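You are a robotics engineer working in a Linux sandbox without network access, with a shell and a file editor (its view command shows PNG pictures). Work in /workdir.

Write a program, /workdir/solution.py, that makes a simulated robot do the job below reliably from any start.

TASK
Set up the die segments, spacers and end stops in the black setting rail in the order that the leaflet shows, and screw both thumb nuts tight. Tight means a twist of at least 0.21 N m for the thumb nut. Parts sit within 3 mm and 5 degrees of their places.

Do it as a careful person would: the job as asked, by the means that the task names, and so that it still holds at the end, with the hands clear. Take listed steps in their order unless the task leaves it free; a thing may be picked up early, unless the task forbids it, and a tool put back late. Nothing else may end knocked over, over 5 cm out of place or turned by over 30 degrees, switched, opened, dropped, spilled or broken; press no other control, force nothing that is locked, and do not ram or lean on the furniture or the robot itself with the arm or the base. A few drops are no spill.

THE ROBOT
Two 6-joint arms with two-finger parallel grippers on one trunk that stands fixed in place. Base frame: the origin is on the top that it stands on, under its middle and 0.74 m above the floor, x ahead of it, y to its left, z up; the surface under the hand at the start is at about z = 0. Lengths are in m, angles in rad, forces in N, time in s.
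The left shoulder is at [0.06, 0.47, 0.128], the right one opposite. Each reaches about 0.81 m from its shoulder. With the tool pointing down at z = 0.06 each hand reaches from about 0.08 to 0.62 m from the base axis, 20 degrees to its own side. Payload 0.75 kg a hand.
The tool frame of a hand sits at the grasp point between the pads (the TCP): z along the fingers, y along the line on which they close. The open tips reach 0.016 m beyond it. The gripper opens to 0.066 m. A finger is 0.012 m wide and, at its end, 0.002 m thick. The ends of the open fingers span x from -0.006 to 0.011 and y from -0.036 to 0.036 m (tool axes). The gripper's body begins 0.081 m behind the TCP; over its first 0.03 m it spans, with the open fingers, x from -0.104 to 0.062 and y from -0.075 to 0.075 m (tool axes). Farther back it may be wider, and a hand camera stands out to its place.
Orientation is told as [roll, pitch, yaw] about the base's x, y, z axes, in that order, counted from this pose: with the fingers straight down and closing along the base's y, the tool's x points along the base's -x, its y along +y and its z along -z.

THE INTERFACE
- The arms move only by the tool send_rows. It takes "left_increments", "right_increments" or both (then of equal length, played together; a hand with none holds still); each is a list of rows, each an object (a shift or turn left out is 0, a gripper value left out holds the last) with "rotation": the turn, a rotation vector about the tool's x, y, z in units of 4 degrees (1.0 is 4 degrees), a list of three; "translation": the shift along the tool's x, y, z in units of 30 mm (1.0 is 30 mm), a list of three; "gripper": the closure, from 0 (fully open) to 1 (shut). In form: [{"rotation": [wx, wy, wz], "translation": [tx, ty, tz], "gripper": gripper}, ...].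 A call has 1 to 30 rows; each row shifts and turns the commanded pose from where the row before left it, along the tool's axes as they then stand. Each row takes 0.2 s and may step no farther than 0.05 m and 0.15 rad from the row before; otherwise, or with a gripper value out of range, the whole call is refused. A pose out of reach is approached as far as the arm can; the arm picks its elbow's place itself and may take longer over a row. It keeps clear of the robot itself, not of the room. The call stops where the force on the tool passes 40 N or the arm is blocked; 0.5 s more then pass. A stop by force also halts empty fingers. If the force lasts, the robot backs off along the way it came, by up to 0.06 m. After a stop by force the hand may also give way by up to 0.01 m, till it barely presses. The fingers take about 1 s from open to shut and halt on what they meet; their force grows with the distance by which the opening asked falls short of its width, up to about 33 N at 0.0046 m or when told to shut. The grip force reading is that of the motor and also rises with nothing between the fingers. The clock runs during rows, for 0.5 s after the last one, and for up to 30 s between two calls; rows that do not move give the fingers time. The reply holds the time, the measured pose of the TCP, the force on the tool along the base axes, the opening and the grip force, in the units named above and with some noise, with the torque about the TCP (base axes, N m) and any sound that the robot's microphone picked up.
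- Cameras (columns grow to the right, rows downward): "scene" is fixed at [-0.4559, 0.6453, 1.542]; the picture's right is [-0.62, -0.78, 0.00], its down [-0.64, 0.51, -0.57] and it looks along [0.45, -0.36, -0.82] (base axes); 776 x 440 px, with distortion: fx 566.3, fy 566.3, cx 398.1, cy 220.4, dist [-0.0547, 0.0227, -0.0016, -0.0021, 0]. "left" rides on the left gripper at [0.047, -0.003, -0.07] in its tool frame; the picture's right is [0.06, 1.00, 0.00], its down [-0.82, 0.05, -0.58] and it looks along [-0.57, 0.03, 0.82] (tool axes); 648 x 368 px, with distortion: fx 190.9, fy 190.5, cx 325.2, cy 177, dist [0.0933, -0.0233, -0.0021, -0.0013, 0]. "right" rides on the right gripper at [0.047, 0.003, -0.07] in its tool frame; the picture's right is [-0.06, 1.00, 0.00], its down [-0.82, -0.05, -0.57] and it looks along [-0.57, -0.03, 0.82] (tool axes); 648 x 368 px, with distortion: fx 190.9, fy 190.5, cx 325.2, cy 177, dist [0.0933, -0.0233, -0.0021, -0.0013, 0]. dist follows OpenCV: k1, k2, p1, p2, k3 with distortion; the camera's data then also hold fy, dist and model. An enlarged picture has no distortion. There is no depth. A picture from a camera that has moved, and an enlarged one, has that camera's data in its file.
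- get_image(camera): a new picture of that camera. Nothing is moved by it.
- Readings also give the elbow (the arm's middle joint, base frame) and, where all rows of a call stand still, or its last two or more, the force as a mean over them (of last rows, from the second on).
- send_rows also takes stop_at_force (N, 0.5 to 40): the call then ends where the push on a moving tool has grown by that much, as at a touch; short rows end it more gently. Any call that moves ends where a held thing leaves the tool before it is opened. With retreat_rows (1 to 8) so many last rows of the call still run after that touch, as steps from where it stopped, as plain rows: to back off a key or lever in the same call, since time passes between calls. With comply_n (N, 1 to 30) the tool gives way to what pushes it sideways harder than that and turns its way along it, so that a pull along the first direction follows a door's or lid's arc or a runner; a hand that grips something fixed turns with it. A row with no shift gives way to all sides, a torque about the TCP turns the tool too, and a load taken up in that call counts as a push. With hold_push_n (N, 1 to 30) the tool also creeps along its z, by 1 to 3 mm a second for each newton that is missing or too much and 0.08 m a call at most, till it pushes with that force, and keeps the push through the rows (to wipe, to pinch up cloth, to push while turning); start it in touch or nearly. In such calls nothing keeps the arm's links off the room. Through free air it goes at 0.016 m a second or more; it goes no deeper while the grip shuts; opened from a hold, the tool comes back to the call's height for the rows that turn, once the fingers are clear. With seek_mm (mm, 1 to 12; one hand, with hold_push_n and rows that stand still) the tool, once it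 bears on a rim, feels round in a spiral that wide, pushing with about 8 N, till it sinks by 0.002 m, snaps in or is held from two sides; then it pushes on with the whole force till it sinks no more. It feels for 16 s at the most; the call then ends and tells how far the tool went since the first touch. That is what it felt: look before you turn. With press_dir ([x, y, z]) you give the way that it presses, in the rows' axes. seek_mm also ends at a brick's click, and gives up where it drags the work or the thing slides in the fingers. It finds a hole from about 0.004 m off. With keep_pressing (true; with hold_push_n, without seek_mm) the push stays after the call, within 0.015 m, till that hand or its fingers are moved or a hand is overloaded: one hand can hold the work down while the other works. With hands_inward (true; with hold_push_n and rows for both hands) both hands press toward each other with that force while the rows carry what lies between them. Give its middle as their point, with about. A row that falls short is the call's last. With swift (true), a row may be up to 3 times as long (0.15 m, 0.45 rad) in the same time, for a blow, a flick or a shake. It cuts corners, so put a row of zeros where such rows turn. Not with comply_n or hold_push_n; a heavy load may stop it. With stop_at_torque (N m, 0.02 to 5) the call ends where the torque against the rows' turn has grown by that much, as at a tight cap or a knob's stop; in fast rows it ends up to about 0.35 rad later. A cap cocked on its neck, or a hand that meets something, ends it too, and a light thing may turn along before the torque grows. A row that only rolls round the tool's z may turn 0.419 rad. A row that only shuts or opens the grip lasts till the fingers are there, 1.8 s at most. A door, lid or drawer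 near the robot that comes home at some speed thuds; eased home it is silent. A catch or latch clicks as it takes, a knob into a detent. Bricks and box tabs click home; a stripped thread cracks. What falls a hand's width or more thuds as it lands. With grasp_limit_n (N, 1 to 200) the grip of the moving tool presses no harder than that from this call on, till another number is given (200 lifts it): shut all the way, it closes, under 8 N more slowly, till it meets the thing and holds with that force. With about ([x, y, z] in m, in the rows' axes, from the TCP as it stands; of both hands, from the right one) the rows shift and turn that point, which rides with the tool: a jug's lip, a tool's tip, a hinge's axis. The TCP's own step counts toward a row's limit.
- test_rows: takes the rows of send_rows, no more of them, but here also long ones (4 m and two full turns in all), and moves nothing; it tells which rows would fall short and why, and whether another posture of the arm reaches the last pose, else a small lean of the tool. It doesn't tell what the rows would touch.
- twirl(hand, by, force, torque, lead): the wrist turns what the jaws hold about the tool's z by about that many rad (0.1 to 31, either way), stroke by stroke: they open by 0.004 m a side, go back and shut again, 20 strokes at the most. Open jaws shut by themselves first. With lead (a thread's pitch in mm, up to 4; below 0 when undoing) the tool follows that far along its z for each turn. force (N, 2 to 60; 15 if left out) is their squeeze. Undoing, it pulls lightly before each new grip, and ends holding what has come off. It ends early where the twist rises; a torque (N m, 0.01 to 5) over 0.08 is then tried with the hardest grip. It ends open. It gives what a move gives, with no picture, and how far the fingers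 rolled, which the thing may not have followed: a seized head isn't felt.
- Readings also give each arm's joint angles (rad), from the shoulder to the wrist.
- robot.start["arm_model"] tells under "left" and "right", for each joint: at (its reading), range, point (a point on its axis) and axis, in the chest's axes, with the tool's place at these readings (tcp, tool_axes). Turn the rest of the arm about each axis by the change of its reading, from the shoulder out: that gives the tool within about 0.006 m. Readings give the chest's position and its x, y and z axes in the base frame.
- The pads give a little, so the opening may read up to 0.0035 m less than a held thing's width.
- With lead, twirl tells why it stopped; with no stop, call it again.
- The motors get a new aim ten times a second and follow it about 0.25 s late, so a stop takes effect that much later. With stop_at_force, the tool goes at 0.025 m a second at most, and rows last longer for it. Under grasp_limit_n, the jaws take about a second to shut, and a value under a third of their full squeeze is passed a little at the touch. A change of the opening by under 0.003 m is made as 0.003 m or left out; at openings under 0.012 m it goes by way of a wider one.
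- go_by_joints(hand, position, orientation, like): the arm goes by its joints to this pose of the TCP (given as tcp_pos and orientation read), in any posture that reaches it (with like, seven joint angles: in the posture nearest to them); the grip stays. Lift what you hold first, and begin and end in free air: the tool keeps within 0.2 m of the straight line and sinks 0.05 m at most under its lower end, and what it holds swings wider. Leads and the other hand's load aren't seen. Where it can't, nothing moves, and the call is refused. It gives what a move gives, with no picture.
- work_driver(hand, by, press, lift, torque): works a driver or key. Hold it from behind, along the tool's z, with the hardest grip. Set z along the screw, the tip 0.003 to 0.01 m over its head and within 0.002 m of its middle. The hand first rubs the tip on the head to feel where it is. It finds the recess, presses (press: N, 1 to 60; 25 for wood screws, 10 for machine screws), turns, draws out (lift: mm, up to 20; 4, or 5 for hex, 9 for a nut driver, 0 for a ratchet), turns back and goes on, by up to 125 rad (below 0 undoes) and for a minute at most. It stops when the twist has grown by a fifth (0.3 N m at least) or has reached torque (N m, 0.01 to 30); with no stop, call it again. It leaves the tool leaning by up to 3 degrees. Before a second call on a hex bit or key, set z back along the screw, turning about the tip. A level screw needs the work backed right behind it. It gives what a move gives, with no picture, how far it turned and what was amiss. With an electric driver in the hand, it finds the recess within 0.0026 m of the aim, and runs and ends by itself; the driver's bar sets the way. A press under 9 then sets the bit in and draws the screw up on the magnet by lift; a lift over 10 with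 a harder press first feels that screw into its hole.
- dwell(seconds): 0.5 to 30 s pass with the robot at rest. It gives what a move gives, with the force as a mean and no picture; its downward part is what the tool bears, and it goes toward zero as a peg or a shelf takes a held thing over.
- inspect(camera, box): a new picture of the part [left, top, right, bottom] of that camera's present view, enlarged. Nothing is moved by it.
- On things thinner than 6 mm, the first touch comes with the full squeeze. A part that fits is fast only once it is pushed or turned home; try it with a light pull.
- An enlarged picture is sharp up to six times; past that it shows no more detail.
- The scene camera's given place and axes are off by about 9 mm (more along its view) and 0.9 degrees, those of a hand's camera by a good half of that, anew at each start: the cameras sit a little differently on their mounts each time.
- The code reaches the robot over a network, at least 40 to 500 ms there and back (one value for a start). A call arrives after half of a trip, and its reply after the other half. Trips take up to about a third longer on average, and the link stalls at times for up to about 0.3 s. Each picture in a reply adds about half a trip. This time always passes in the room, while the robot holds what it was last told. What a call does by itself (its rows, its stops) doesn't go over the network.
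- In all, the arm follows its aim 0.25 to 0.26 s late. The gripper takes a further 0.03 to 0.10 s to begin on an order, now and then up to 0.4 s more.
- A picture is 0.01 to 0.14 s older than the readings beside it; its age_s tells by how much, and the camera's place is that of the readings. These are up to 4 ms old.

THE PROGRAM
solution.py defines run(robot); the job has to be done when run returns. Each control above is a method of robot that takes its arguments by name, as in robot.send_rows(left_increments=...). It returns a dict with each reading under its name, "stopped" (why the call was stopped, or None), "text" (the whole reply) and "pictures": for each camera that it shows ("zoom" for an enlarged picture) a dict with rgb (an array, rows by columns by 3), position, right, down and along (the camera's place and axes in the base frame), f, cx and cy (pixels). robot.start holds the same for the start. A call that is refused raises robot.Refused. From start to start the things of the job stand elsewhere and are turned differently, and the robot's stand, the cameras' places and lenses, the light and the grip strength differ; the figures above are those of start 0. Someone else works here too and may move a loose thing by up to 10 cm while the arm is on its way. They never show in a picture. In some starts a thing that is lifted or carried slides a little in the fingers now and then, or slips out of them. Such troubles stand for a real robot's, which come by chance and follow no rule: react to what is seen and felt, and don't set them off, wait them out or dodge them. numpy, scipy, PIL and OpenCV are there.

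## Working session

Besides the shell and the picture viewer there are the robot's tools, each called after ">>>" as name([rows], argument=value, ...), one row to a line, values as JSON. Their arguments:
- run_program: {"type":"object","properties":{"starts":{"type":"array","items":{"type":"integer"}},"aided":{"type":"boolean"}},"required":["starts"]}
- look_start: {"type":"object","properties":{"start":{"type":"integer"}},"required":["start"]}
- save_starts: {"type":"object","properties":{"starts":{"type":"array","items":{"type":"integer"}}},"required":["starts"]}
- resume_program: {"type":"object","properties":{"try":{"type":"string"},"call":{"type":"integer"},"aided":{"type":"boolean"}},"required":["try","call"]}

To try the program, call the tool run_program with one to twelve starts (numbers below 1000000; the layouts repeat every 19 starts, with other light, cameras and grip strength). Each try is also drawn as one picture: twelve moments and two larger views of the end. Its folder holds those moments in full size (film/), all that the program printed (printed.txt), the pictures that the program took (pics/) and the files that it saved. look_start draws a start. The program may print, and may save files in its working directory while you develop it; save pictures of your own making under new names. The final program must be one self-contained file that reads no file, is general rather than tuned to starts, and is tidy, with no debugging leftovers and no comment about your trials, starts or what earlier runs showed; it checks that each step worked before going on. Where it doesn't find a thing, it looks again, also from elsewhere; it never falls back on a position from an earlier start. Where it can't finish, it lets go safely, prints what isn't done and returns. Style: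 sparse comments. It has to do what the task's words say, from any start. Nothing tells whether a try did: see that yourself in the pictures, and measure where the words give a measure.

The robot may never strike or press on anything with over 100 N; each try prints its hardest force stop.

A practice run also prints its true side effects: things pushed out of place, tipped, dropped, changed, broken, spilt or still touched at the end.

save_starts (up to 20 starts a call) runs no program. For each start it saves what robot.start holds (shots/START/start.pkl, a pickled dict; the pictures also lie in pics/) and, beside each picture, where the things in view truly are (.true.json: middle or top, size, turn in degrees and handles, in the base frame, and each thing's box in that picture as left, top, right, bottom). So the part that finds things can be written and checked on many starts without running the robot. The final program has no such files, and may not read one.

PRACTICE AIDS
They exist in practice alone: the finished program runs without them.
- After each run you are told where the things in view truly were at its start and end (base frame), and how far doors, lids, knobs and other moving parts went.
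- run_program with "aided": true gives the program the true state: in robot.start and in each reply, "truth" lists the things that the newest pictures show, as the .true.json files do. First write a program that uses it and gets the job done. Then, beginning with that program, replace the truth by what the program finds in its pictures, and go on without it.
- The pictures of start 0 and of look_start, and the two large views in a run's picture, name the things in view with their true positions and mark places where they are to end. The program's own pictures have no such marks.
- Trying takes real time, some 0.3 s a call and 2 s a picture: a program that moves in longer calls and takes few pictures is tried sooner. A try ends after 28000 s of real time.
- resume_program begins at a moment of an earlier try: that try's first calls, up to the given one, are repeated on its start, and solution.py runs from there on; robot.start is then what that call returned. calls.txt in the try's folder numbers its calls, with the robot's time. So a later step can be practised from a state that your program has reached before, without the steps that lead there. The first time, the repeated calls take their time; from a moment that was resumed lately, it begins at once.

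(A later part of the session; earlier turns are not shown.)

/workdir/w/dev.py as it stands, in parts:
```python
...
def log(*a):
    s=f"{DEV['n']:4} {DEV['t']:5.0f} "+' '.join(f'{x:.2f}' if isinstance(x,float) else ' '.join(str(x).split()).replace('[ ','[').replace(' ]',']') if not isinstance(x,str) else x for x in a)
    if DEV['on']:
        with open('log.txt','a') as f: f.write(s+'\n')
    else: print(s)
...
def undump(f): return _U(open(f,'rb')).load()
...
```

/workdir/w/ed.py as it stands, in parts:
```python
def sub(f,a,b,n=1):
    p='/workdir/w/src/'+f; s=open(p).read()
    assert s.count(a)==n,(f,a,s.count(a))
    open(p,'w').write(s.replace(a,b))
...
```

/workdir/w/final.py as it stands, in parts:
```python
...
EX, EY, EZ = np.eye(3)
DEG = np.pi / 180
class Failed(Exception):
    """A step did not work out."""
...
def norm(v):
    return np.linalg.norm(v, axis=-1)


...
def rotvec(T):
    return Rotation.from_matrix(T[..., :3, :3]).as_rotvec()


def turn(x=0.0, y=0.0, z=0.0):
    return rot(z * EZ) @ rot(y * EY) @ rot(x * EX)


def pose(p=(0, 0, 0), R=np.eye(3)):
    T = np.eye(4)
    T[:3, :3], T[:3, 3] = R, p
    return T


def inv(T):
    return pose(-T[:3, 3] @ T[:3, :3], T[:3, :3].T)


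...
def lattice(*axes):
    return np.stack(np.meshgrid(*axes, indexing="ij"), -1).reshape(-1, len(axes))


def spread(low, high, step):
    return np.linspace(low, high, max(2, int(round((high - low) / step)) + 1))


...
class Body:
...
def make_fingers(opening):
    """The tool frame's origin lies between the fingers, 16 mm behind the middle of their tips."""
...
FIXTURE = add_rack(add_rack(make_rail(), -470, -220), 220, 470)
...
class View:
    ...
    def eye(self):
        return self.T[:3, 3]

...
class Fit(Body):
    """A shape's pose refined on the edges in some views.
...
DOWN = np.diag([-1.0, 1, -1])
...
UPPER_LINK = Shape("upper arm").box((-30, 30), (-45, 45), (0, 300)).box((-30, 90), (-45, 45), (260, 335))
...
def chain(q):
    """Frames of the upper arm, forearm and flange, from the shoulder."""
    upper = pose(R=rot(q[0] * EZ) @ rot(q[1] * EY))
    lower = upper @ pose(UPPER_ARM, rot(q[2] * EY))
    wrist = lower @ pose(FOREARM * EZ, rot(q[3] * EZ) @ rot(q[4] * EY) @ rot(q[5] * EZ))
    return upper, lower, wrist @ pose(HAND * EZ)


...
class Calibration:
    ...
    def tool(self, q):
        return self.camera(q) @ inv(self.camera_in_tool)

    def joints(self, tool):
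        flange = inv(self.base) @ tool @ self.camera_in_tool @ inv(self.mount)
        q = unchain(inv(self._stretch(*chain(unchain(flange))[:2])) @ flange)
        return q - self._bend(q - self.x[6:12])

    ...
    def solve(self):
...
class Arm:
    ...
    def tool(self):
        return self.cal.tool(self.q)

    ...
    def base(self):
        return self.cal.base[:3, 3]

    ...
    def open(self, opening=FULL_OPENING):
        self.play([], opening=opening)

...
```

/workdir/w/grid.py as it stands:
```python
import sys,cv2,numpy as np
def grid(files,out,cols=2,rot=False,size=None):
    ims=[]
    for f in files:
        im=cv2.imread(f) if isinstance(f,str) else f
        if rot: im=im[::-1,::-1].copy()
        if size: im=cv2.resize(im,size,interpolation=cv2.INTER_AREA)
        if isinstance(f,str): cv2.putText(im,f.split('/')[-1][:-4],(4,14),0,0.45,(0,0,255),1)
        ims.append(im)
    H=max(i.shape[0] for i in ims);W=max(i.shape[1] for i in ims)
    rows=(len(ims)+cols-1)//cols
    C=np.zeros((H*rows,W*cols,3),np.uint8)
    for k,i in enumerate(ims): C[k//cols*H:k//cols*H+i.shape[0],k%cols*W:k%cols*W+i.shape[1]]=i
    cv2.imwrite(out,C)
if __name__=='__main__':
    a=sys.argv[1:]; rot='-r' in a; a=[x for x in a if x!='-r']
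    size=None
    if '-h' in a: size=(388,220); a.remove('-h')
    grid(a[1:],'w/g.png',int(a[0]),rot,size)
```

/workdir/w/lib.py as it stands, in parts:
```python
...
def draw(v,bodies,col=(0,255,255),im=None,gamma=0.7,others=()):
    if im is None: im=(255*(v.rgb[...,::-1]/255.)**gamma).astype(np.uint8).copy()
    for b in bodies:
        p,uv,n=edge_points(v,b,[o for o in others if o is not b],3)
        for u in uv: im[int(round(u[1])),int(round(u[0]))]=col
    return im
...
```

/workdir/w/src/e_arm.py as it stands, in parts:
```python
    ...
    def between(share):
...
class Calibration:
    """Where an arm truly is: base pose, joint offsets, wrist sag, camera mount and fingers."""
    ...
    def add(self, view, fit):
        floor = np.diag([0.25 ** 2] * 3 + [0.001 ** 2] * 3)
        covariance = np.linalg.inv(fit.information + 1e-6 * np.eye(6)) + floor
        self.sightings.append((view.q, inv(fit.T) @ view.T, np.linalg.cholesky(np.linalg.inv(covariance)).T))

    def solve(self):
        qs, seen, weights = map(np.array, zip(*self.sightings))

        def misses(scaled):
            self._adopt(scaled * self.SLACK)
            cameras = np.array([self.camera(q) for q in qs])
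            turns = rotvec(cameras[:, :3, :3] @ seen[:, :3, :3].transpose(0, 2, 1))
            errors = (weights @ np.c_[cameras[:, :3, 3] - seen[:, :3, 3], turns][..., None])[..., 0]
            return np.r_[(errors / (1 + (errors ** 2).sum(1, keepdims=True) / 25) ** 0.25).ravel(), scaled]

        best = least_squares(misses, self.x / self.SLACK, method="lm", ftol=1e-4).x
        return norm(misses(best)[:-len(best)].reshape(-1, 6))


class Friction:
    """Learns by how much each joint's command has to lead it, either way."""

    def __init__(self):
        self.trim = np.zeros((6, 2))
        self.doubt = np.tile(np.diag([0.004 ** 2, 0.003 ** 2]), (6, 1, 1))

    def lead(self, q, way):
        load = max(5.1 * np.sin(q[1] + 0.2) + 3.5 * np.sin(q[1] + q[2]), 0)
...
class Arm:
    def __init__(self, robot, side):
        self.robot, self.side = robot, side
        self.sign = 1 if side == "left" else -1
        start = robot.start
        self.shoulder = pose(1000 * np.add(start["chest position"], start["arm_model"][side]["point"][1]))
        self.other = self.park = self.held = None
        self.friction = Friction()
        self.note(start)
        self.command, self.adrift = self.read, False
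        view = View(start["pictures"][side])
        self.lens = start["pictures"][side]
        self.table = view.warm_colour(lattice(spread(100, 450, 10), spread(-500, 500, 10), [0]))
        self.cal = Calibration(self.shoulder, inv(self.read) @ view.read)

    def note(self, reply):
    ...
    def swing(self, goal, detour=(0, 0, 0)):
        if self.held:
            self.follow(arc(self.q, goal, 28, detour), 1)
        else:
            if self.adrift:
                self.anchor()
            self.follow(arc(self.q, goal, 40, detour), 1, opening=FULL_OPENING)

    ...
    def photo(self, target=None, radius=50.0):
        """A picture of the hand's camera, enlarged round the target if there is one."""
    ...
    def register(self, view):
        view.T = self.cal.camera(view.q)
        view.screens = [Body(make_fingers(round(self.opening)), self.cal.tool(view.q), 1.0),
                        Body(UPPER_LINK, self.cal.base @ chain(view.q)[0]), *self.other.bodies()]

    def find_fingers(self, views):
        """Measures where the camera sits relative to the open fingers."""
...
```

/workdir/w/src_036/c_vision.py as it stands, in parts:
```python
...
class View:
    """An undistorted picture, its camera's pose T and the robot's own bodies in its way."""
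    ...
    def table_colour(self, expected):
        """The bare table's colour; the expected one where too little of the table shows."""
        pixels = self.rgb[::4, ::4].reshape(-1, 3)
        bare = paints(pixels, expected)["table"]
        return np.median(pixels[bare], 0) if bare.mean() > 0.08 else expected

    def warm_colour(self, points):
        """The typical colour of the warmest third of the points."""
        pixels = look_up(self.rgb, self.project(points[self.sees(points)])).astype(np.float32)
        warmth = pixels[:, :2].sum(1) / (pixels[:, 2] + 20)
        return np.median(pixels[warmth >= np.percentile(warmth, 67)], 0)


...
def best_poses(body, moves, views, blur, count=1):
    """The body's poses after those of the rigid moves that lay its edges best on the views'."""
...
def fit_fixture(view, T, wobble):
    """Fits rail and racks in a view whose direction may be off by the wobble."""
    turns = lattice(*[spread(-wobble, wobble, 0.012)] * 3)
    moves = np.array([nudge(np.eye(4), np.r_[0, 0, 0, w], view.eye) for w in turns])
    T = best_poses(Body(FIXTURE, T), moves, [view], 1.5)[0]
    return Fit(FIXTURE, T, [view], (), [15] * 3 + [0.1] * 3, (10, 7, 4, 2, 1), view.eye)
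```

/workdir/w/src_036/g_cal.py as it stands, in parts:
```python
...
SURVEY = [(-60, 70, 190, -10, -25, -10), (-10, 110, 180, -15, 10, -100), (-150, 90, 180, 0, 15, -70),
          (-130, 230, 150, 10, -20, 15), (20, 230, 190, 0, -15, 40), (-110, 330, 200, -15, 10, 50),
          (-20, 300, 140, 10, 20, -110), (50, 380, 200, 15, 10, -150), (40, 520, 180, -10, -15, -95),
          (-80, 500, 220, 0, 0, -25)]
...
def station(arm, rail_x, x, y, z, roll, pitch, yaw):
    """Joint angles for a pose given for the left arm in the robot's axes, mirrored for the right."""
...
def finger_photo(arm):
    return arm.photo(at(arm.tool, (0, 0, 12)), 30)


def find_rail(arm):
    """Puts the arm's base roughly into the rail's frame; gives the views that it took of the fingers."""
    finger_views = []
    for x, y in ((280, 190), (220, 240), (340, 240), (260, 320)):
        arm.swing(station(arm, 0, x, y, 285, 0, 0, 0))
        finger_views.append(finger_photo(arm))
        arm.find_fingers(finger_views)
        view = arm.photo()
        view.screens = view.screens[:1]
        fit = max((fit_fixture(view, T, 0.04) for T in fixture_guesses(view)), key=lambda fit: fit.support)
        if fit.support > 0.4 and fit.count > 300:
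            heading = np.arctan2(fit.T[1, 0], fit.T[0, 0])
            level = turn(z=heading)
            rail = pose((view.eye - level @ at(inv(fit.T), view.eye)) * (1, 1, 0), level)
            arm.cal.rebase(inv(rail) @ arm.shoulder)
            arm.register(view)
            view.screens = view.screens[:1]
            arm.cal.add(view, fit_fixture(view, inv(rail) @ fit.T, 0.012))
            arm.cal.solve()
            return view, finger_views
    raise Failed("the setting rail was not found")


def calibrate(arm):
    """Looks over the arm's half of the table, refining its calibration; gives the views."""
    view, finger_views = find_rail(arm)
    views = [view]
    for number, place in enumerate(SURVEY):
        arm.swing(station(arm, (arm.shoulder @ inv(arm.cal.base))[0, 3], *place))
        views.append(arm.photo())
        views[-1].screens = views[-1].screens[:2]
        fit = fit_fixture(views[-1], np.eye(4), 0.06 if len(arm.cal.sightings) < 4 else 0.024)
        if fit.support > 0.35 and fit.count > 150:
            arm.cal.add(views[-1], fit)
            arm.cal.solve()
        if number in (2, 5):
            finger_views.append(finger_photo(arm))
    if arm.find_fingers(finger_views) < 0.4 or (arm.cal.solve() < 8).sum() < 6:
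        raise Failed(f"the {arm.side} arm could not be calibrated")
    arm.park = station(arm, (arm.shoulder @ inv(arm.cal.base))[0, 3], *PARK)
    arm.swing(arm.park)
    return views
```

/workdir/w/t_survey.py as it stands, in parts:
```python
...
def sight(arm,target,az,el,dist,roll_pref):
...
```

```bash
cd /workdir; export OMP_NUM_THREADS=1 OPENBLAS_NUM_THREADS=1; cat > w/t2.py <<'E'
exec(open('/workdir/w/lib.py').read())
np.set_printoptions(precision=3)
for d in sorted(glob.glob('runs/04[34]_start*')+glob.glob('runs/037_start*')):
    T={'left':[],'right':[]}
    for f in sorted(glob.glob(d+'/v*.pk')):
        v=undump(f)
        if v['valid'] is not None: T[v['side']].append(v['table'])
    for s,t in T.items():
        t=np.array(t); r=t/t[0]; c=r[:,1:]/r[:,:1]
        print(d[5:],s[0],len(t),'bright',r[:,0].min().round(2),r[:,0].max().round(2),'g',c[:,0].min().round(3),c[:,0].max().round(3),'b',c[:,1].min().round(3),c[:,1].max().round(3))
E
python3 w/t2.py
```

```text
037_start130 l 30 bright 0.94 1.17 g 0.989 1.008 b 0.988 1.024
037_start130 r 28 bright 0.87 1.05 g 0.99 1.005 b 0.992 1.018
037_start34 l 21 bright 0.92 1.15 g 0.987 1.006 b 0.987 1.012
037_start34 r 22 bright 0.88 1.06 g 0.994 1.003 b 0.989 1.013
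037_start36 l 21 bright 0.89 1.05 g 0.988 1.003 b 0.982 1.007
037_start36 r 21 bright 0.86 1.02 g 0.991 1.004 b 0.98 1.009
037_start38 l 25 bright 0.82 1.09 g 0.993 1.004 b 0.983 1.019
037_start38 r 29 bright 0.9 1.14 g 0.994 1.006 b 0.986 1.015
037_start39 l 22 bright 0.91 1.09 g 0.991 1.011 b 0.984 1.012
037_start39 r 20 bright 0.86 1.04 g 0.993 1.008 b 0.992 1.023
037_start48 l 25 bright 0.88 1.14 g 0.987 1.017 b 0.98 1.019
037_start48 r 22 bright 0.87 1.06 g 0.994 1.011 b 0.985 1.022
037_start50 l 21 bright 0.95 1.12 g 0.983 1.007 b 0.987 1.02
037_start50 r 29 bright 0.83 1.12 g 0.985 1.011 b 0.981 1.016
037_start61 l 32 bright 0.91 1.11 g 0.993 1.015 b 0.989 1.024
037_start61 r 56 bright 0.88 1.11 g 0.986 1.011 b 0.982 1.021
043_start300 l 21 bright 0.94 1.12 g 0.99 1.006 b 0.977 1.006
043_start300 r 22 bright 0.91 1.12 g 0.994 1.013 b 0.989 1.026
043_start301 l 22 bright 0.88 1.1 g 0.987 1.013 b 0.98 1.025
043_start301 r 31 bright 0.86 1.11 g 1.0 1.022 b 0.998 1.043
043_start302 l 23 bright 0.93 1.13 g 0.994 1.007 b 0.972 1.013
043_start302 r 26 bright 0.86 1.17 g 0.997 1.007 b 0.977 1.012
043_start303 l 21 bright 0.88 1.12 g 0.991 1.015 b 0.979 1.016
043_start303 r 24 bright 0.89 1.09 g 0.992 1.02 b 0.989 1.022
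043_start304 l 20 bright 0.83 1.06 g 0.987 1.016 b 0.978 1.013
043_start304 r 28 bright 0.87 1.13 g 0.984 1.002 b 0.977 1.003
043_start305 l 22 bright 0.85 1.16 g 0.987 1.009 b 0.978 1.025
043_start305 r 20 bright 0.92 1.1 g 0.991 1.009 b 0.996 1.031
043_start306 l 20 bright 0.86 1.09 g 0.986 1.011 b 0.972 1.004
043_start306 r 22 bright 0.88 1.15 g 0.986 1.005 b 0.986 1.015
043_start307 l 26 bright 0.87 1.09 g 0.991 1.004 b 0.98 1.019
043_start307 r 25 bright 0.94 1.14 g 0.996 1.008 b 0.988 1.016
044_start308 l 19 bright 0.92 1.09 g 0.989 1.003 b 0.978 1.012
044_start308 r 4 bright 0.68 1.0 g 1.0 1.056 b 1.0 1.131
044_start309 l 24 bright 0.96 1.13 g 0.995 1.016 b 0.993 1.026
044_start309 r 24 bright 0.87 1.0 g 0.992 1.008 b 0.989 1.014
044_start310 l 35 bright 0.84 1.11 g 0.996 1.005 b 0.97 1.012
044_start310 r 17 bright 0.81 1.0 g 0.996 1.003 b 0.986 1.013
044_start311 l 25 bright 0.88 1.05 g 0.993 1.004 b 0.975 1.009
044_start311 r 26 bright 0.93 1.11 g 0.994 1.005 b 0.985 1.01
044_start312 l 23 bright 0.87 1.08 g 0.999 1.011 b 0.986 1.024
044_start312 r 22 bright 0.89 1.11 g 0.993 1.007 b 0.986 1.02
044_start313 l 35 bright 0.83 1.15 g 0.993 1.018 b 0.979 1.022
044_start313 r 23 bright 0.89 1.1 g 0.985 1.011 b 0.988 1.026
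044_start314 l 84 bright 0.91 1.21 g 0.987 1.006 b 0.975 1.019
044_start314 r 11 bright 0.8 1.0 g 0.995 1.003 b 0.977 1.013
044_start315 l 23 bright 0.87 1.14 g 0.986 1.005 b 0.98 1.011
044_start315 r 23 bright 0.91 1.13 g 0.993 1.014 b 0.994 1.025
```

```bash
cd /workdir; export OMP_NUM_THREADS=1 OPENBLAS_NUM_THREADS=1; cat > w/t3.py <<'E'
exec(open('/workdir/w/lib.py').read())
np.set_printoptions(precision=1)
for d in sorted(glob.glob('runs/04[34]_start*')):
    cs=sorted(glob.glob(d+'/c0*.pk'))
    if not cs: continue
    job=undump(cs[0])
    for a in job.arms:
        c=a.cal
        if not c.sightings: continue
        r=c.solve()
        print(d[-3:],a.side[0],len(r),r,'\n      x',c.x/c.SLACK,'\n      cam',c.camera_in_tool[:3,3],rotvec(c.camera_in_tool@inv(c.mount0))/DEG)
E
python3 w/t3.py | tail -42
```

```text
309 l 11 [0.7 0.7 0.8 0.8 0.9 1.1 0.7 1.2 1.9 1.  1.1] 
      x [ 0.2  0.3  0.1 -0.7  0.  -0.1 -0.  -0.5  0.4 -0.   0.6 -0.2  1.3  0.8 -2.6  0.1  0.6 -0.2 -0.3  0.3  0.2  0.2 -0.5] 
      cam [ 48.5   1.6 -81.9] [-0.1  0.4 -0.5]
309 r 11 [1.5 0.7 1.6 0.8 3.4 1.6 1.3 1.2 1.6 1.  1.1] 
      x [-0.2 -0.4 -0.  -1.1 -0.7 -0.1 -0.  -0.9 -0.9 -1.3 -0.2 -0.8  0.7  0.1 -0.5 -0.1  0.  -0.4 -0.3 -0.1  0.2  0.2  0.1] 
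      cam [ 47.6   4.8 -72.6] [0.1 0.1 0.6]
310 l 11 [1.2 0.6 1.3 0.5 1.4 1.3 1.5 0.8 1.5 0.8 1.2] 
      x [ 0.1 -0.2  0.  -0.9 -0.3  0.4  0.  -0.5 -0.9 -0.6  0.6  1.4  0.3 -1.1 -0.   1.   0.1  0.8 -0.2 -0.  -0.8 -0.1 -0.2] 
      cam [ 45.  -10.8 -69.9] [ 0.4  0.1 -0.6]
310 r 11 [8.5 1.9 1.7 0.8 2.9 1.4 2.2 0.6 1.4 1.6 1.2] 
      x [-0.2  0.1  0.1  0.3 -0.6  0.2  0.   0.7  0.5 -1.   0.1  1.2  1.7  1.  -1.4 -0.5  0.   0.5  0.1 -0.3  0.4  1.1  0.3] 
      cam [ 53.1   9.6 -78. ] [-0.  -0.   0.2]
311 l 11 [1.  1.  1.6 0.9 2.7 0.9 1.4 1.4 2.  1.1 0.9] 
      x [ 0.1 -0.1  0.  -0.1  0.8 -0.1 -0.   0.1 -0.7  1.   0.7 -0.1 -0.3  0.3  0.3  0.5  0.3 -0.1  0.2 -0.2  0.2  0.4 -0.6] 
      cam [ 41.6  -1.1 -67.7] [ 0.1  0.2 -0.1]
311 r 11 [1.1 1.1 2.1 1.3 1.9 0.7 2.2 1.4 2.3 0.9 1.4] 
      x [ 0.1 -0.3  0.   0.1 -0.3 -0.3 -0.   0.3 -0.8  0.4 -0.5 -0.9 -0.1  0.8  1.1  0.  -1.1 -0.5 -0.2 -0.4 -0.1  0.3  0.5] 
      cam [ 42.4   8.3 -63.4] [ 0.1 -0.5  0.8]
312 l 11 [1.5 1.4 2.3 0.5 2.9 0.7 1.1 1.3 2.4 0.7 0.6] 
      x [-0.1 -0.1  0.   0.7  1.1 -0.2 -0.   0.4 -0.2  1.5  0.3 -0.3 -0.  -0.9  0.6 -0.2  0.1 -0.1  0.2 -0.3  0.   0.8 -0.7] 
      cam [ 43.2  -8.2 -66.3] [-0.3  0.   0. ]
312 r 11 [1.4 0.6 1.4 0.6 2.2 1.  2.2 1.6 1.5 0.9 1.1] 
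      x [ 0.2  0.2  0.   0.5  0.2  0.1  0.   0.4  0.6  0.7  0.1  0.8  0.6  0.5 -0.4  0.4 -0.1  0.4 -0.  -0.3  0.5 -0.   0.1] 
      cam [ 46.7   5.9 -72.1] [0.4 0.  0.2]
313 l 11 [1.3 0.7 1.  1.  1.3 1.6 1.1 1.9 1.4 0.3 0.5] 
      x [-0.5  0.1  0.1  0.4  0.3 -0.6 -0.1  0.6  0.6  0.1 -0.8 -2.2 -0.6 -0.2  0.6  0.3 -0.1 -1.1  0.2  0.1  0.4  0.1  0. ] 
      cam [ 39.8  -3.7 -66.3] [-0.   0.1 -0.1]
313 r 11 [0.7 1.1 1.9 1.5 2.5 0.9 1.5 1.1 1.7 1.2 1.2] 
      x [ 0.4  0.1 -0.   0.3 -0.7  0.5  0.   0.1  0.1 -1.4 -0.9  1.5  0.3  0.5  0.6 -0.2 -0.1  0.7  0.2  0.1 -0.7  0.1  0.2] 
      cam [ 45.2   6.4 -66.4] [0.2 0.1 0.4]
314 l 11 [10.5 10.7  7.8  5.   4.4  3.2  2.7  4.5  3.7  1.4  1.9] 
      x [ 0.8 -0.   0.1 -1.1  0.1 -0.  -0.  -1.5  1.1  0.4  1.2 -0.1  1.1 -0.4 -0.8  0.4  0.1 -0.   0.3 -0.  -2.9 -1.  -1.2] 
      cam [ 48.1  -5.2 -72.7] [0.  0.2 0.2]
314 r 11 [0.7 1.3 1.  0.9 1.7 1.5 2.  2.2 0.7 1.1 1.3] 
      x [-0.3 -0.1  0.  -1.9  0.2 -0.5 -0.  -0.9 -0.8  1.2  0.6 -1.4  0.6 -0.5  0.7 -0.5 -0.2 -0.6 -0.1 -0.3 -0.3  0.2 -0.3] 
      cam [ 46.6   0.6 -65.4] [-0.  -0.   0.3]
315 l 11 [0.9 0.9 1.3 0.6 1.3 1.1 1.8 1.3 1.7 1.  0.6] 
      x [ 0.2 -0.1  0.  -1.5  0.3  0.2  0.  -1.1 -0.   0.6  0.9  1.1  1.2 -0.6 -0.2  0.2 -0.2  0.6 -0.3  0.1  0.2  0.6 -0.4] 
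      cam [ 50.5  -6.7 -71.1] [-0.2 -0.2  0.6]
315 r 11 [1.2 6.3 1.9 1.1 2.3 1.2 1.5 1.7 0.9 1.4 0.8] 
      x [-0.2 -0.5 -0.   0.1 -0.5 -0.7 -0.1  0.1 -0.2 -1.2 -1.1 -3.1  1.6  0.8 -0.1  0.8  0.9 -1.6  0.4  0.3 -0.6 -0.5  0.3] 
      cam [ 53.5   9.1 -69.4] [0.5 0.3 0.2]
```

```bash
cd /workdir; export OMP_NUM_THREADS=1 OPENBLAS_NUM_THREADS=1; cat > w/t4.py <<'E'
exec(open('/workdir/w/lib.py').read())
np.set_printoptions(precision=1)
d='runs/044_start314'
job=undump(d+'/c0063.pk'); a=job.arms[0]
vs=[v for v in map(load_view,sorted(glob.glob(d+'/v00[0-2]*.pk'))) if v.valid is not None and v.side=='left']
ims=[]
for v,(q,T,W) in zip(vs,a.cal.sightings):
    v.T=T; v.screens=[Body(make_fingers(66),T@inv(a.cal.camera_in_tool),1.0),Body(UPPER_LINK,a.cal.base@chain(v.q)[0])]
    f0=Fit(FIXTURE,np.eye(4),[v],(),[15]*3+[.1]*3,(1,),v.eye)
    out=[]
    t=time.time()
    for sh in lattice([0],[-4,0,4],[-6,0,6]):
        f=Fit(FIXTURE,pose(sh),[v],(),[15]*3+[.1]*3,(4,2,1),v.eye); out.append(f)
    b=max(out,key=lambda f:f.support)
    print(v.n,v.eye,'own %.2f'%f0.support,f0.count,'best %.2f'%b.support,b.T[:3,3],rotvec(b.T)/DEG,[round(float(f.support),2) for f in out],round(time.time()-t,1))
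    ims.append(cv2.resize(draw(v,[f0]),None,fx=2,fy=2,interpolation=cv2.INTER_NEAREST)[:450])
cv2.imwrite('w/g.png',np.vstack(ims[:3]))
E
python3 w/t4.py
```

```text
4 [-198.5  -67.2  366.2] own 0.54 993 best 0.55 [ 0.4 -1.1  5.9] [-0.3 -0.9 -0.2] [0.28, 0.24, 0.54, 0.55, 0.54, 0.55, 0.49, 0.4, 0.22] 0.2
6 [ -96.2 -137.3  238.7] own 0.48 1151 best 0.49 [ 0.3 -2.1  3.3] [-0.9 -0.6 -0.3] [0.17, 0.38, 0.49, 0.45, 0.48, 0.25, 0.47, 0.3, 0.2] 0.2
8 [-138.5   16.8  266.4] own 0.56 720 best 0.57 [0.7 0.4 2.6] [ 0.1 -0.3 -0. ] [0.5, 0.46, 0.45, 0.55, 0.55, 0.57, 0.47, 0.49, 0.54] 0.2
10 [-112.5 -147.   272.4] own 0.61 775 best 0.62 [-0.5  0.1 -0.1] [ 0.1 -0.1 -0.1] [0.23, 0.62, 0.61, 0.61, 0.61, 0.6, 0.61, 0.51, 0.24] 0.2
13 [-181.2 -189.9  199.8] own 0.68 714 best 0.69 [-0.  -0.4  0.4] [-0.1 -0.1 -0.1] [0.19, 0.67, 0.69, 0.46, 0.68, 0.41, 0.68, 0.68, 0.3] 0.2
15 [-168.7  -30.6  248.2] own 0.63 492 best 0.64 [-0.   0.   0.1] [ 0. -0. -0.] [0.31, 0.25, 0.42, 0.64, 0.63, 0.63, 0.29, 0.21, 0.24] 0.1
17 [-293.8 -150.2  279.3] own 0.69 667 best 0.70 [-0.  -0.2  0.3] [-0.  -0.1 -0. ] [0.21, 0.69, 0.69, 0.69, 0.7, 0.69, 0.69, 0.69, 0.27] 0.2
20 [-315.7  -27.9  229.4] own 0.67 879 best 0.67 [0. 0. 0.] [ 0. -0.  0.] [0.44, 0.47, 0.52, 0.67, 0.67, 0.67, 0.64, 0.52, 0.37] 0.2
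22 [-403.5   66.3  272.8] own 0.76 625 best 0.76 [-0.1  0.1  0.4] [-0.1 -0.1  0. ] [0.67, 0.59, 0.28, 0.76, 0.76, 0.76, 0.31, 0.38, 0.43] 0.2
24 [-565.3   50.3  234.7] own 0.61 1035 best 0.61 [-0.  -0.  -0.1] [-0.  0. -0.] [0.51, 0.33, 0.34, 0.61, 0.61, 0.6, 0.35, 0.52, 0.55] 0.2
26 [-495.6 -131.6  298.4] own 0.59 336 best 0.60 [ 0.  -0.3  1. ] [-0.1 -0.1 -0. ] [0.25, 0.48, 0.6, 0.58, 0.58, 0.6, 0.58, 0.58, 0.27] 0.1
```

View /workdir/w/g.png

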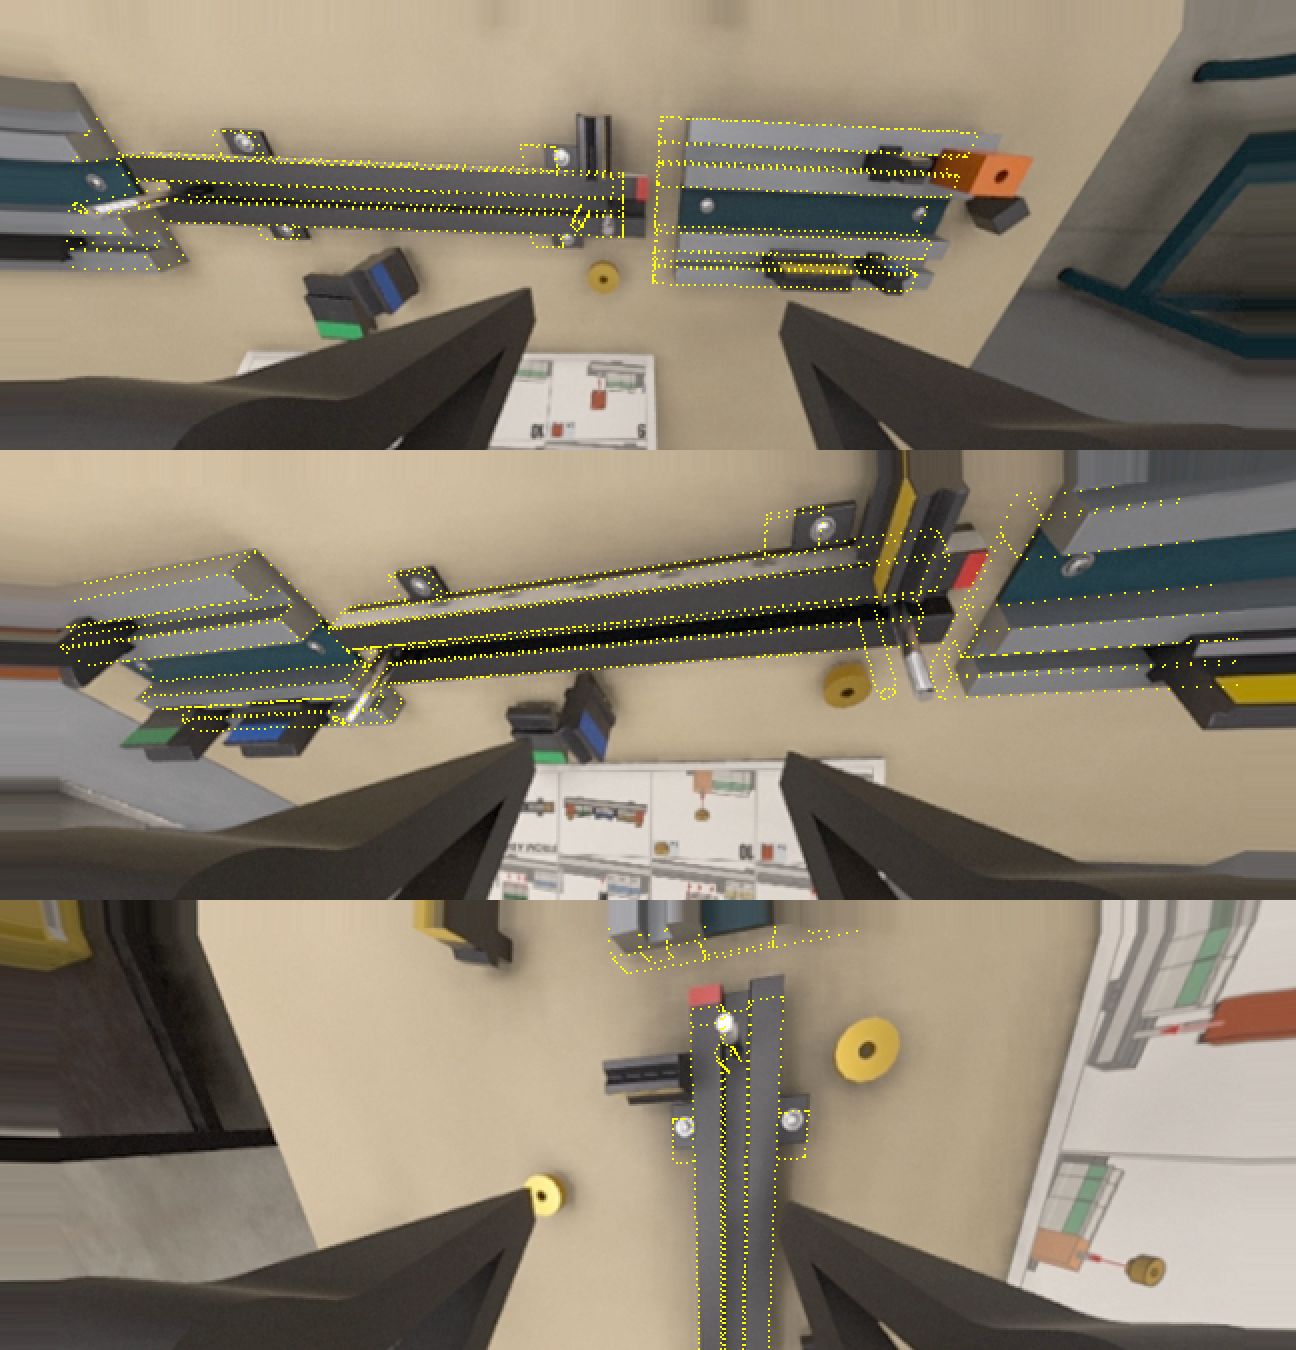

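```bash
cd /workdir; cp -r w/src w/src_044; export OMP_NUM_THREADS=1 OPENBLAS_NUM_THREADS=1; cat > w/e1.py <<'E'
exec(open('/workdir/w/ed.py').read())
sub('c_vision.py','''    T = best_poses(Body(FIXTURE, T), moves, [view], 1.5)[0]
    return Fit(FIXTURE, T, [view], (), [15] * 3 + [0.1] * 3, (10, 7, 4, 2, 1), view.eye)
''','''
    def refined(start):
        return Fit(FIXTURE, start, [view], (), [15] * 3 + [0.1] * 3, (10, 7, 4, 2, 1), view.eye)

    # The long edges fit wherever the model lies along the rail, so several places along it are tried.
    fit = refined(best_poses(Body(FIXTURE, T), moves, [view], 1.5)[0])
    return max((refined(fit.T @ pose(x * EX)) for x in range(-30, 31, 10)), key=lambda fit: fit.support)
''')
sub('c_vision.py','''    def warm_colour(self, points):
        """The typical colour of the warmest third of the points."""
''','''    def warm_colour(self):
        """The typical colour of the warmest third of the ground before the robot."""
        points = lattice(spread(100, 450, 10), spread(-500, 500, 10), [0])
''')
sub('e_arm.py','''        view = View(start["pictures"][side])
        self.lens = start["pictures"][side]
        self.table = view.warm_colour(lattice(spread(100, 450, 10), spread(-500, 500, 10), [0]))
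        self.cal = Calibration(self.shoulder, inv(self.read) @ view.read)
''','''        self.lens, self.table = start["pictures"][side], np.full(3, 128.0)
        self.cal = Calibration(self.shoulder, inv(self.read) @ View(self.lens).read)
''')
sub('e_arm.py','''        return norm(misses(best)[:-len(best)].reshape(-1, 6))
''','''        return norm(misses(best)[:-len(best)].reshape(-1, 6))

    def prune(self):
        """Drops the sightings that disagree with the rest; tells whether enough remain."""
        while len(self.sightings) >= 8:
            misses = self.solve()
            if misses.max() < 4.5:
                return True
            del self.sightings[misses.argmax()]
        return False
''')
sub('g_cal.py','''    finger_views = []
    for x, y in''','''    arm.cal, finger_views = Calibration(arm.shoulder, arm.cal.mount0), []
    for x, y in''')
sub('g_cal.py','''        view.screens = view.screens[:1]
        fit = max(''','''        view.screens = view.screens[:1]
        arm.table = view.table = view.table_colour(view.warm_colour())
        fit = max(''')
between('g_cal.py','def calibrate(arm)','    arm.park = ','''def sight(arm, view, wobble):
    """Adds what a view shows of the rail and the racks to the arm's calibration."""
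    arm.register(view)
    view.screens = view.screens[:2]
    fit = fit_fixture(view, np.eye(4), wobble)
    if fit.support > 0.35 and fit.count > 150:
        arm.cal.add(view, fit)


def calibrate(arm):
    """Looks over the arm's half of the table, refining its calibration; gives the views."""
    view, finger_views = find_rail(arm)
    views = [view]
    for number, place in enumerate(SURVEY):
        arm.swing(station(arm, (arm.shoulder @ inv(arm.cal.base))[0, 3], *place))
        views.append(arm.photo())
        sight(arm, views[-1], 0.06 if len(arm.cal.sightings) < 4 else 0.024)
        arm.cal.solve()
        if number in (2, 5):
            finger_views.append(finger_photo(arm))
    fingers_found = arm.find_fingers(finger_views) > 0.4
    log('  CAL first', arm.side, arm.cal.solve())  #D
    arm.cal.prune()
    arm.cal.sightings.clear()
    for view in views:
        sight(arm, view, 0.012)
    if not (fingers_found and arm.cal.prune()):
        raise Failed(f"the {arm.side} arm could not be calibrated")
    log('  CAL', arm.side, arm.cal.solve())  #D
''')
E
python3 w/e1.py; cat w/ed.py; tail -32 w/src/g_cal.py; grep -n "def explore" -A22 w/src/*.py
```

```text
def sub(f,a,b,n=1):
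    p='/workdir/w/src/'+f; s=open(p).read()
    assert s.count(a)==n,(f,a,s.count(a))
    open(p,'w').write(s.replace(a,b))
def between(f,a,b,new):
    p='/workdir/w/src/'+f; s=open(p).read()
    assert s.count(a)==1,(f,a,s.count(a))
    i=s.index(a); j=s.index(b,i+len(a)) if b else len(s)
    open(p,'w').write(s[:i]+new+s[j:])
    arm.register(view)
    view.screens = view.screens[:2]
    fit = fit_fixture(view, np.eye(4), wobble)
    if fit.support > 0.35 and fit.count > 150:
        arm.cal.add(view, fit)


def calibrate(arm):
    """Looks over the arm's half of the table, refining its calibration; gives the views."""
    view, finger_views = find_rail(arm)
    views = [view]
    for number, place in enumerate(SURVEY):
        arm.swing(station(arm, (arm.shoulder @ inv(arm.cal.base))[0, 3], *place))
        views.append(arm.photo())
        sight(arm, views[-1], 0.06 if len(arm.cal.sightings) < 4 else 0.024)
        arm.cal.solve()
        if number in (2, 5):
            finger_views.append(finger_photo(arm))
    fingers_found = arm.find_fingers(finger_views) > 0.4
    log('  CAL first', arm.side, arm.cal.solve())  #D
    arm.cal.prune()
    arm.cal.sightings.clear()
    for view in views:
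        sight(arm, view, 0.012)
    if not (fingers_found and arm.cal.prune()):
        raise Failed(f"the {arm.side} arm could not be calibrated")
    log('  CAL', arm.side, arm.cal.solve())  #D
    arm.park = station(arm, (arm.shoulder @ inv(arm.cal.base))[0, 3], *PARK)
    arm.swing(arm.park)
    return views


w/src/i_bench.py:23:    def explore(self):
w/src/i_bench.py-24-        """Calibrates both arms and finds out what is on the table."""
w/src/i_bench.py-25-        left, right = self.arms
w/src/i_bench.py-26-        right.swing(station(right, 340, *PARK))
w/src/i_bench.py-27-        seen = {arm: calibrate(arm) for arm in self.arms}
w/src/i_bench.py-28-        for arm, views in seen.items():
w/src/i_bench.py-29-            for view in views:
w/src/i_bench.py-30-                arm.register(view)
w/src/i_bench.py-31-        views = seen[left] + seen[right]
w/src/i_bench.py-32-        post = Body(POST, pose((left.cal.base @ inv(left.shoulder))[:3, 3] * (1, 1, 0)))
w/src/i_bench.py-33-        self.fixed = [RAIL, *RACKS, find_leaflet(views), post, left.at_base(PEDESTAL), right.at_base(PEDESTAL)]
w/src/i_bench.py-34-        self.search(views)
w/src/i_bench.py-35-
w/src/i_bench.py-36-    def known(self, but=None):
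w/src/i_bench.py-37-        return [body for body in self.fixed + self.parts if body is not but]
w/src/i_bench.py-38-
w/src/i_bench.py-39-    def obstacles(self, but=None):
w/src/i_bench.py-40-        strangers = [Body(STRANGER, pose(middle * (1, 1, 0))) for middle, mass in self.strangers
w/src/i_bench.py-41-                     if mass > 200 and not (but and but.distance(middle[None]) < 8)]
w/src/i_bench.py-42-        return self.known(but) + strangers + [arm.at_base(KEEP_OUT) for arm in self.arms]
w/src/i_bench.py-43-
w/src/i_bench.py-44-    def missing(self):
w/src/i_bench.py-45-        return list(self.wanted - Counter(part.shape for part in self.parts))
```

```bash
cd /workdir; export OMP_NUM_THREADS=1 OPENBLAS_NUM_THREADS=1; cat > w/t5.py <<'E'
exec(open('/workdir/w/lib.py').read())
np.set_printoptions(precision=1)
import io,contextlib
ds=sorted(glob.glob('runs/029_start*')+glob.glob('runs/03[57]_start*')+glob.glob('runs/04[34]_start*')+glob.glob('runs/02[13]_start*'))[::-1]
for d in ds[int(sys.argv[1])::2]:
    cs=sorted(glob.glob(d+'/c0*.pk'))
    try: job=undump(cs[0] if cs else 'runs/044_start309/c0063.pk')
    except Exception as e: print(d,e); continue
    for a in job.arms:
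        vs=[v for v in map(load_view,sorted(glob.glob(d+'/v00[0-5]*.pk'))) if v.side==a.side]
        wide=[v for v in vs if v.valid is not None]; zoom=[v for v in vs if v.valid is None]
        old=a.cal; a.opening=66
        def photo(target=None,radius=0):
            v=(wide if target is None else zoom).pop(0)
            if target is None: a.table=v.table_colour(a.table)
            v.table=a.table; a.register(v); return v
        a.photo=photo; a.swing=lambda *x:None; a.table=np.full(3,128.)
        t=time.process_time()
        buf=io.StringIO()
        try:
            with contextlib.redirect_stdout(buf): calibrate(a)
        except Exception as e: print(d,a.side,repr(e),len(a.cal.sightings)); continue
        diffs=[]
        for x in (-160,0,160):
            if x*a.sign>0: continue
            T=pose((x,0,70),turn(z=np.pi/2)@DOWN); q=old.joints(T); diffs.append(a.cal.tool(q)[:3,3]-old.tool(q)[:3,3])
        l=[np.array(x.split('[')[1].split(']')[0].split(),float) for x in buf.getvalue().strip().split('\n')]
        print(d[5:],a.side[0],'first',len(l[0]),l[0].max(),'final',len(l[1]),l[1].max(),'diff',*diffs,'cpu %.0f'%(time.process_time()-t),flush=True)
E
python3 w/t5.py 0 > w/o0.txt 2>&1 & python3 w/t5.py 1 > w/o1.txt 2>&1; wait; cat w/o0.txt w/o1.txt
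```

```text
044_start315 l first 11 1.9 final 11 2.1 diff [-0.  0.  0.] [-0. -0. -0.] cpu 11
044_start315 r first 11 6.3 final 11 2.3 diff [-0.2 -0.1 -0.6] [-0.1 -0.2 -0.4] cpu 11
044_start313 l first 11 1.8 final 11 1.8 diff [-0.  0. -0.] [-0.  0.  0.] cpu 11
044_start313 r first 11 2.6 final 11 2.6 diff [-0. -0. -0.] [-0. -0. -0.] cpu 11
044_start311 l first 11 8.6 final 10 2.7 diff [-0.  -0.1 -0. ] [-0.  -0.1 -0.1] cpu 11
044_start311 r first 11 2.4 final 11 2.4 diff [-0. -0. -0.] [-0. -0.  0.] cpu 11
044_start309 l first 11 1.9 final 11 1.9 diff [-0. -0.  0.] [ 0. -0. -0.] cpu 10
044_start309 r first 11 3.5 final 11 3.5 diff [-0. -0. -0.] [-0. -0. -0.] cpu 11
043_start307 l first 11 1.6 final 11 1.5 diff [-0.  0. -0.] [-0.  0. -0.] cpu 11
043_start307 r first 11 2.4 final 11 2.4 diff [ 0. -0.  0.] [ 0. -0.  0.] cpu 10
043_start305 l first 11 4.0 final 11 4.1 diff [ 0. -0.  0.] [ 0. -0. -0.] cpu 10
043_start305 r first 11 2.2 final 11 2.2 diff [-0. -0. -0.] [-0.  0. -0.] cpu 10
043_start303 l first 11 3.1 final 11 3.0 diff [-0.3 -0.2 -0.2] [-0.3 -0.3 -0.1] cpu 10
043_start303 r first 11 2.2 final 11 2.5 diff [-0.  0. -0.] [0. 0. 0.] cpu 11
043_start301 l first 11 3.9 final 11 3.9 diff [-0. -0.  0.] [-0. -0.  0.] cpu 10
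043_start301 r first 11 1.1 final 11 1.1 diff [ 0.1 -0.2 -0.2] [ 0.2 -0.1 -0.2] cpu 10
037_start61 l first 11 1.9 final 11 1.9 diff [ 0.1 -0.  -0.1] [ 0.1 -0.1 -0.2] cpu 10
037_start61 r first 11 2.4 final 11 2.4 diff [-0.2 -0.2 -0.7] [-0.2 -0.  -0.3] cpu 10
037_start48 l first 11 2.0 final 11 1.9 diff [-0.2 -0.1 -0.1] [-0.2 -0.2 -0.1] cpu 10
037_start48 r first 11 6.7 final 10 3.8 diff [-0.1  0.1  0.1] [-0.2  0.1  0.1] cpu 10
037_start38 l first 11 2.8 final 11 2.8 diff [ 0.  -0.1 -0. ] [ 0.  -0.1  0. ] cpu 10
037_start38 r first 11 1.6 final 11 1.6 diff [ 0. -0. -0.] [ 0. -0. -0.] cpu 10
037_start34 l first 10 3.5 final 11 3.4 diff [-0.1 -0.   0. ] [-0.1 -0.  -0. ] cpu 10
037_start34 r first 11 2.5 final 11 2.5 diff [-0. -0. -0.] [-0. -0.  0.] cpu 10
035_start30 l first 11 5.8 final 11 2.7 diff [ 0.8  0.  -0.5] [ 0.9  0.  -0.7] cpu 10
035_start30 r first 11 5.0 final 11 3.0 diff [-0.5 -0.2 -0.8] [-0.3 -0.3 -0.6] cpu 10
035_start27 l first 11 7.3 final 9 3.3 diff [0.1 0.3 0.2] [0.1 0.2 0.1] cpu 10
035_start27 r first 11 1.6 final 11 1.6 diff [ 0. -0.  0.] [ 0. -0.  0.] cpu 9
035_start21 l first 11 3.5 final 11 3.7 diff [0. 0. 0.] [-0. -0. -0.] cpu 10
035_start21 r first 11 5.8 final 11 2.6 diff [ 0.  -0.2 -0.1] [ 0.1 -0.1 -0.1] cpu 10
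029_start26 l first 11 9.9 final 10 2.5 diff [-0.1 -0.1 -0.2] [-0.2 -0.2 -0.2] cpu 11
029_start26 r first 11 2.3 final 11 2.3 diff [ 0. -0.  0.] [-0.  0.  0.] cpu 10
029_start24 l first 11 7.3 final 10 2.5 diff [ 0.1 -0.2 -0.2] [ 0.1 -0.2 -0.4] cpu 10
029_start24 r first 11 1.7 final 11 1.6 diff [-0.  0.  0.] [-0.  0.  0.] cpu 10
029_start21 l first 11 3.7 final 11 3.7 diff [ 0.  0. -0.] [-0.  0. -0.] cpu 10
029_start21 r first 11 5.5 final 11 2.6 diff [-0.1  0.   0.1] [-0.2  0.   0.1] cpu 10
023_start92 l first 11 2.0 final 11 2.0 diff [-0.6 -0.   0.3] [-0.6 -0.   0.4] cpu 9
023_start92 r first 11 1.6 final 11 1.6 diff [ 0. -0. -0.] [ 0. -0. -0.] cpu 9
023_start44 l first 11 2.4 final 11 2.4 diff [ 0.  -0.1 -0.3] [ 0.2 -0.  -0.4] cpu 10
023_start44 r first 10 2.5 final 10 3.5 diff [-0.   0.1  0. ] [-0.1  0.1  0. ] cpu 10
023_start41 l first 11 2.1 final 11 2.2 diff [ 0.  -0.  -0.2] [ 0.2 -0.  -0.5] cpu 10
023_start41 r first 11 4.2 final 11 4.3 diff [ 0.  -0.3 -0.4] [ 0.1 -0.2 -0.2] cpu 10
023_start35 l first 11 2.3 final 11 2.3 diff [-0. -0.  0.] [-0. -0.  0.] cpu 10
023_start35 r first 11 3.7 final 11 3.3 diff [ 0.  -0.1 -0. ] [ 0.  -0.1  0. ] cpu 10
021_start92 l first 11 3.1 final 11 3.0 diff [-0.5  0.   0.3] [-0.5 -0.   0.4] cpu 10
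021_start92 r first 11 1.5 final 11 1.5 diff [ 0. -0. -0.] [ 0. -0. -0.] cpu 10
021_start54 l first 11 1.8 final 11 1.7 diff [ 0.1  0.1 -0.2] [ 0.   0.  -0.4] cpu 10
021_start54 r first 11 6.4 final 10 3.1 diff [ 0.2 -0.5 -0.2] [ 0.1 -0.2 -0.2] cpu 10
021_start16 l first 11 1.9 final 11 1.8 diff [0.  0.1 0.1] [0.1 0.  0.1] cpu 9
021_start16 r first 11 6.0 final 11 2.6 diff [ 0.2 -0.1 -0.1] [ 0.2 -0.  -0.2] cpu 9
044_start314 l first 11 2.9 final 11 3.0 diff [ 1.5  2.2 -2.7] [ 2.   2.9 -4.6] cpu 11
044_start314 r first 11 2.2 final 11 2.2 diff [0.  0.1 0. ] [-0.  0.  0.] cpu 10
044_start312 l first 11 3.1 final 10 3.0 diff [ 0.1  0.  -0. ] [ 0.1  0.  -0.1] cpu 11
044_start312 r first 11 2.3 final 11 2.3 diff [ 0. -0.  0.] [ 0. -0.  0.] cpu 11
044_start310 l first 11 1.6 final 11 1.5 diff [-0. -0. -0.] [-0. -0. -0.] cpu 11
044_start310 r first 11 11.1 final 10 2.0 diff [ 0.  -0.3 -0.7] [-0.3 -0.3 -0.5] cpu 11
044_start308 l first 11 2.5 final 11 2.5 diff [ 0.2 -0.  -0.1] [ 0.1 -0.1 -0.2] cpu 11
runs/044_start308 right IndexError('pop from empty list') 4
043_start306 l first 11 1.6 final 11 1.7 diff [-0.  -0.1  0.1] [-0.1 -0.1  0.2] cpu 11
043_start306 r first 11 2.2 final 11 2.1 diff [0. 0. 0.] [0. 0. 0.] cpu 11
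043_start304 l first 11 1.6 final 11 1.7 diff [-0. -0. -0.] [-0. -0. -0.] cpu 10
043_start304 r first 11 7.6 final 11 2.3 diff [0.1 0.2 0.1] [0.1 0.1 0.1] cpu 10
043_start302 l first 11 1.8 final 11 1.8 diff [-0.2 -0.1 -0.1] [-0.3 -0.3 -0. ] cpu 10
043_start302 r first 11 2.0 final 11 2.0 diff [ 0. -0. -0.] [-0. -0.  0.] cpu 10
043_start300 l first 11 2.8 final 11 2.3 diff [-0.1  0.   0. ] [-0.1  0.   0. ] cpu 10
043_start300 r first 11 2.0 final 11 2.0 diff [ 0. -0.  0.] [ 0. -0.  0.] cpu 10
037_start50 l first 11 1.7 final 11 1.7 diff [-0. -0.  0.] [-0. -0. -0.] cpu 10
037_start50 r first 11 1.9 final 11 2.1 diff [ 0.  0. -0.] [0. 0. 0.] cpu 11
037_start39 l first 11 2.3 final 11 2.2 diff [0. 0. 0.] [0. 0. 0.] cpu 10
037_start39 r first 11 2.7 final 11 2.7 diff [ 0. -0. -0.] [-0. -0. -0.] cpu 11
037_start36 l first 11 2.3 final 11 2.4 diff [-0.1 -0.1 -0.1] [-0.1 -0.2  0. ] cpu 10
037_start36 r first 11 2.3 final 11 2.2 diff [ 0. -0. -0.] [ 0. -0. -0.] cpu 11
037_start130 l first 11 3.8 final 11 3.8 diff [0.  0.1 0. ] [0.  0.1 0. ] cpu 10
037_start130 r first 11 6.1 final 9 4.3 diff [-0.1 -0.  -0.1] [-0.2  0.1 -0.1] cpu 11
035_start28 l first 11 2.3 final 11 2.4 diff [-0. -0. -0.] [-0. -0. -0.] cpu 10
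035_start28 r first 11 2.0 final 11 2.0 diff [-0. -0. -0.] [-0. -0.  0.] cpu 10
035_start25 l first 11 1.9 final 11 1.9 diff [ 0. -0.  0.] [ 0. -0.  0.] cpu 10
035_start25 r first 10 7.5 final 9 2.2 diff [-0.1 -0.1 -0.1] [-0.2 -0.  -0. ] cpu 9
035_start20 l first 11 3.1 final 11 3.0 diff [-0.1 -0.1 -0. ] [-0.2 -0.1 -0.1] cpu 10
035_start20 r first 11 1.9 final 11 1.9 diff [-0.1  0.  -0.2] [-0.   0.1 -0.1] cpu 10
029_start25 l first 11 2.3 final 11 2.3 diff [ 0. -0.  0.] [0. 0. 0.] cpu 10
029_start25 r first 10 2.2 final 10 2.2 diff [-0.1 -0.1 -0.1] [-0.2 -0.  -0.1] cpu 10
029_start22 l first 11 1.8 final 11 1.8 diff [-0.  0.  0.] [0. 0. 0.] cpu 10
029_start22 r first 11 2.8 final 11 2.8 diff [-0. -0.  0.] [-0. -0.  0.] cpu 11
029_start20 l first 11 2.9 final 11 2.8 diff [ 0.  0. -0.] [-0. -0. -0.] cpu 9
029_start20 r first 11 1.7 final 11 1.7 diff [-0.1  0.1 -0.1] [-0.1  0.1 -0. ] cpu 10
023_start54 l first 11 2.0 final 11 2.7 diff [ 0.   0.  -0.3] [-0.  -0.1 -0.5] cpu 10
023_start54 r first 11 4.3 final 10 3.6 diff [-0.  -0.1  0. ] [-0.1  0.   0. ] cpu 9
023_start42 l first 11 3.3 final 11 3.5 diff [0.1 0.  0. ] [0. 0. 0.] cpu 9
023_start42 r first 11 2.6 final 11 2.6 diff [ 0.1 -0.5 -0.9] [ 0.1 -0.2 -0.5] cpu 10
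023_start40 l first 11 2.6 final 11 2.6 diff [0. 0. 0.] [0.1 0.  0.1] cpu 11
023_start40 r first 11 5.9 final 10 3.0 diff [ 0.1 -0.   0.1] [-0.  0. -0.] cpu 10
023_start16 l first 11 1.7 final 11 1.6 diff [-0.  0.  0.] [0. 0. 0.] cpu 10
023_start16 r first 11 6.0 final 11 2.8 diff [ 0.2 -0.2 -0.1] [ 0.2 -0.1 -0.1] cpu 10
021_start73 l first 11 4.2 final 11 4.2 diff [ 0. -0.  0.] [-0. -0. -0.] cpu 10
021_start73 r first 11 1.9 final 11 1.9 diff [-0. -0. -0.] [-0. -0.  0.] cpu 11
021_start35 l first 11 1.8 final 11 1.9 diff [-0.  0.  0.] [-0.  0.  0.] cpu 10
021_start35 r first 11 3.6 final 11 4.1 diff [-0.  -0.2 -0. ] [ 0.  -0.1  0.1] cpu 10
021_start111 l first 11 2.1 final 11 2.1 diff [-0.  0. -0.] [-0. -0. -0.] cpu 10
021_start111 r first 11 3.5 final 11 3.5 diff [-0.1 -0.3 -0.3] [-0.2 -0.2 -0.1] cpu 9
```

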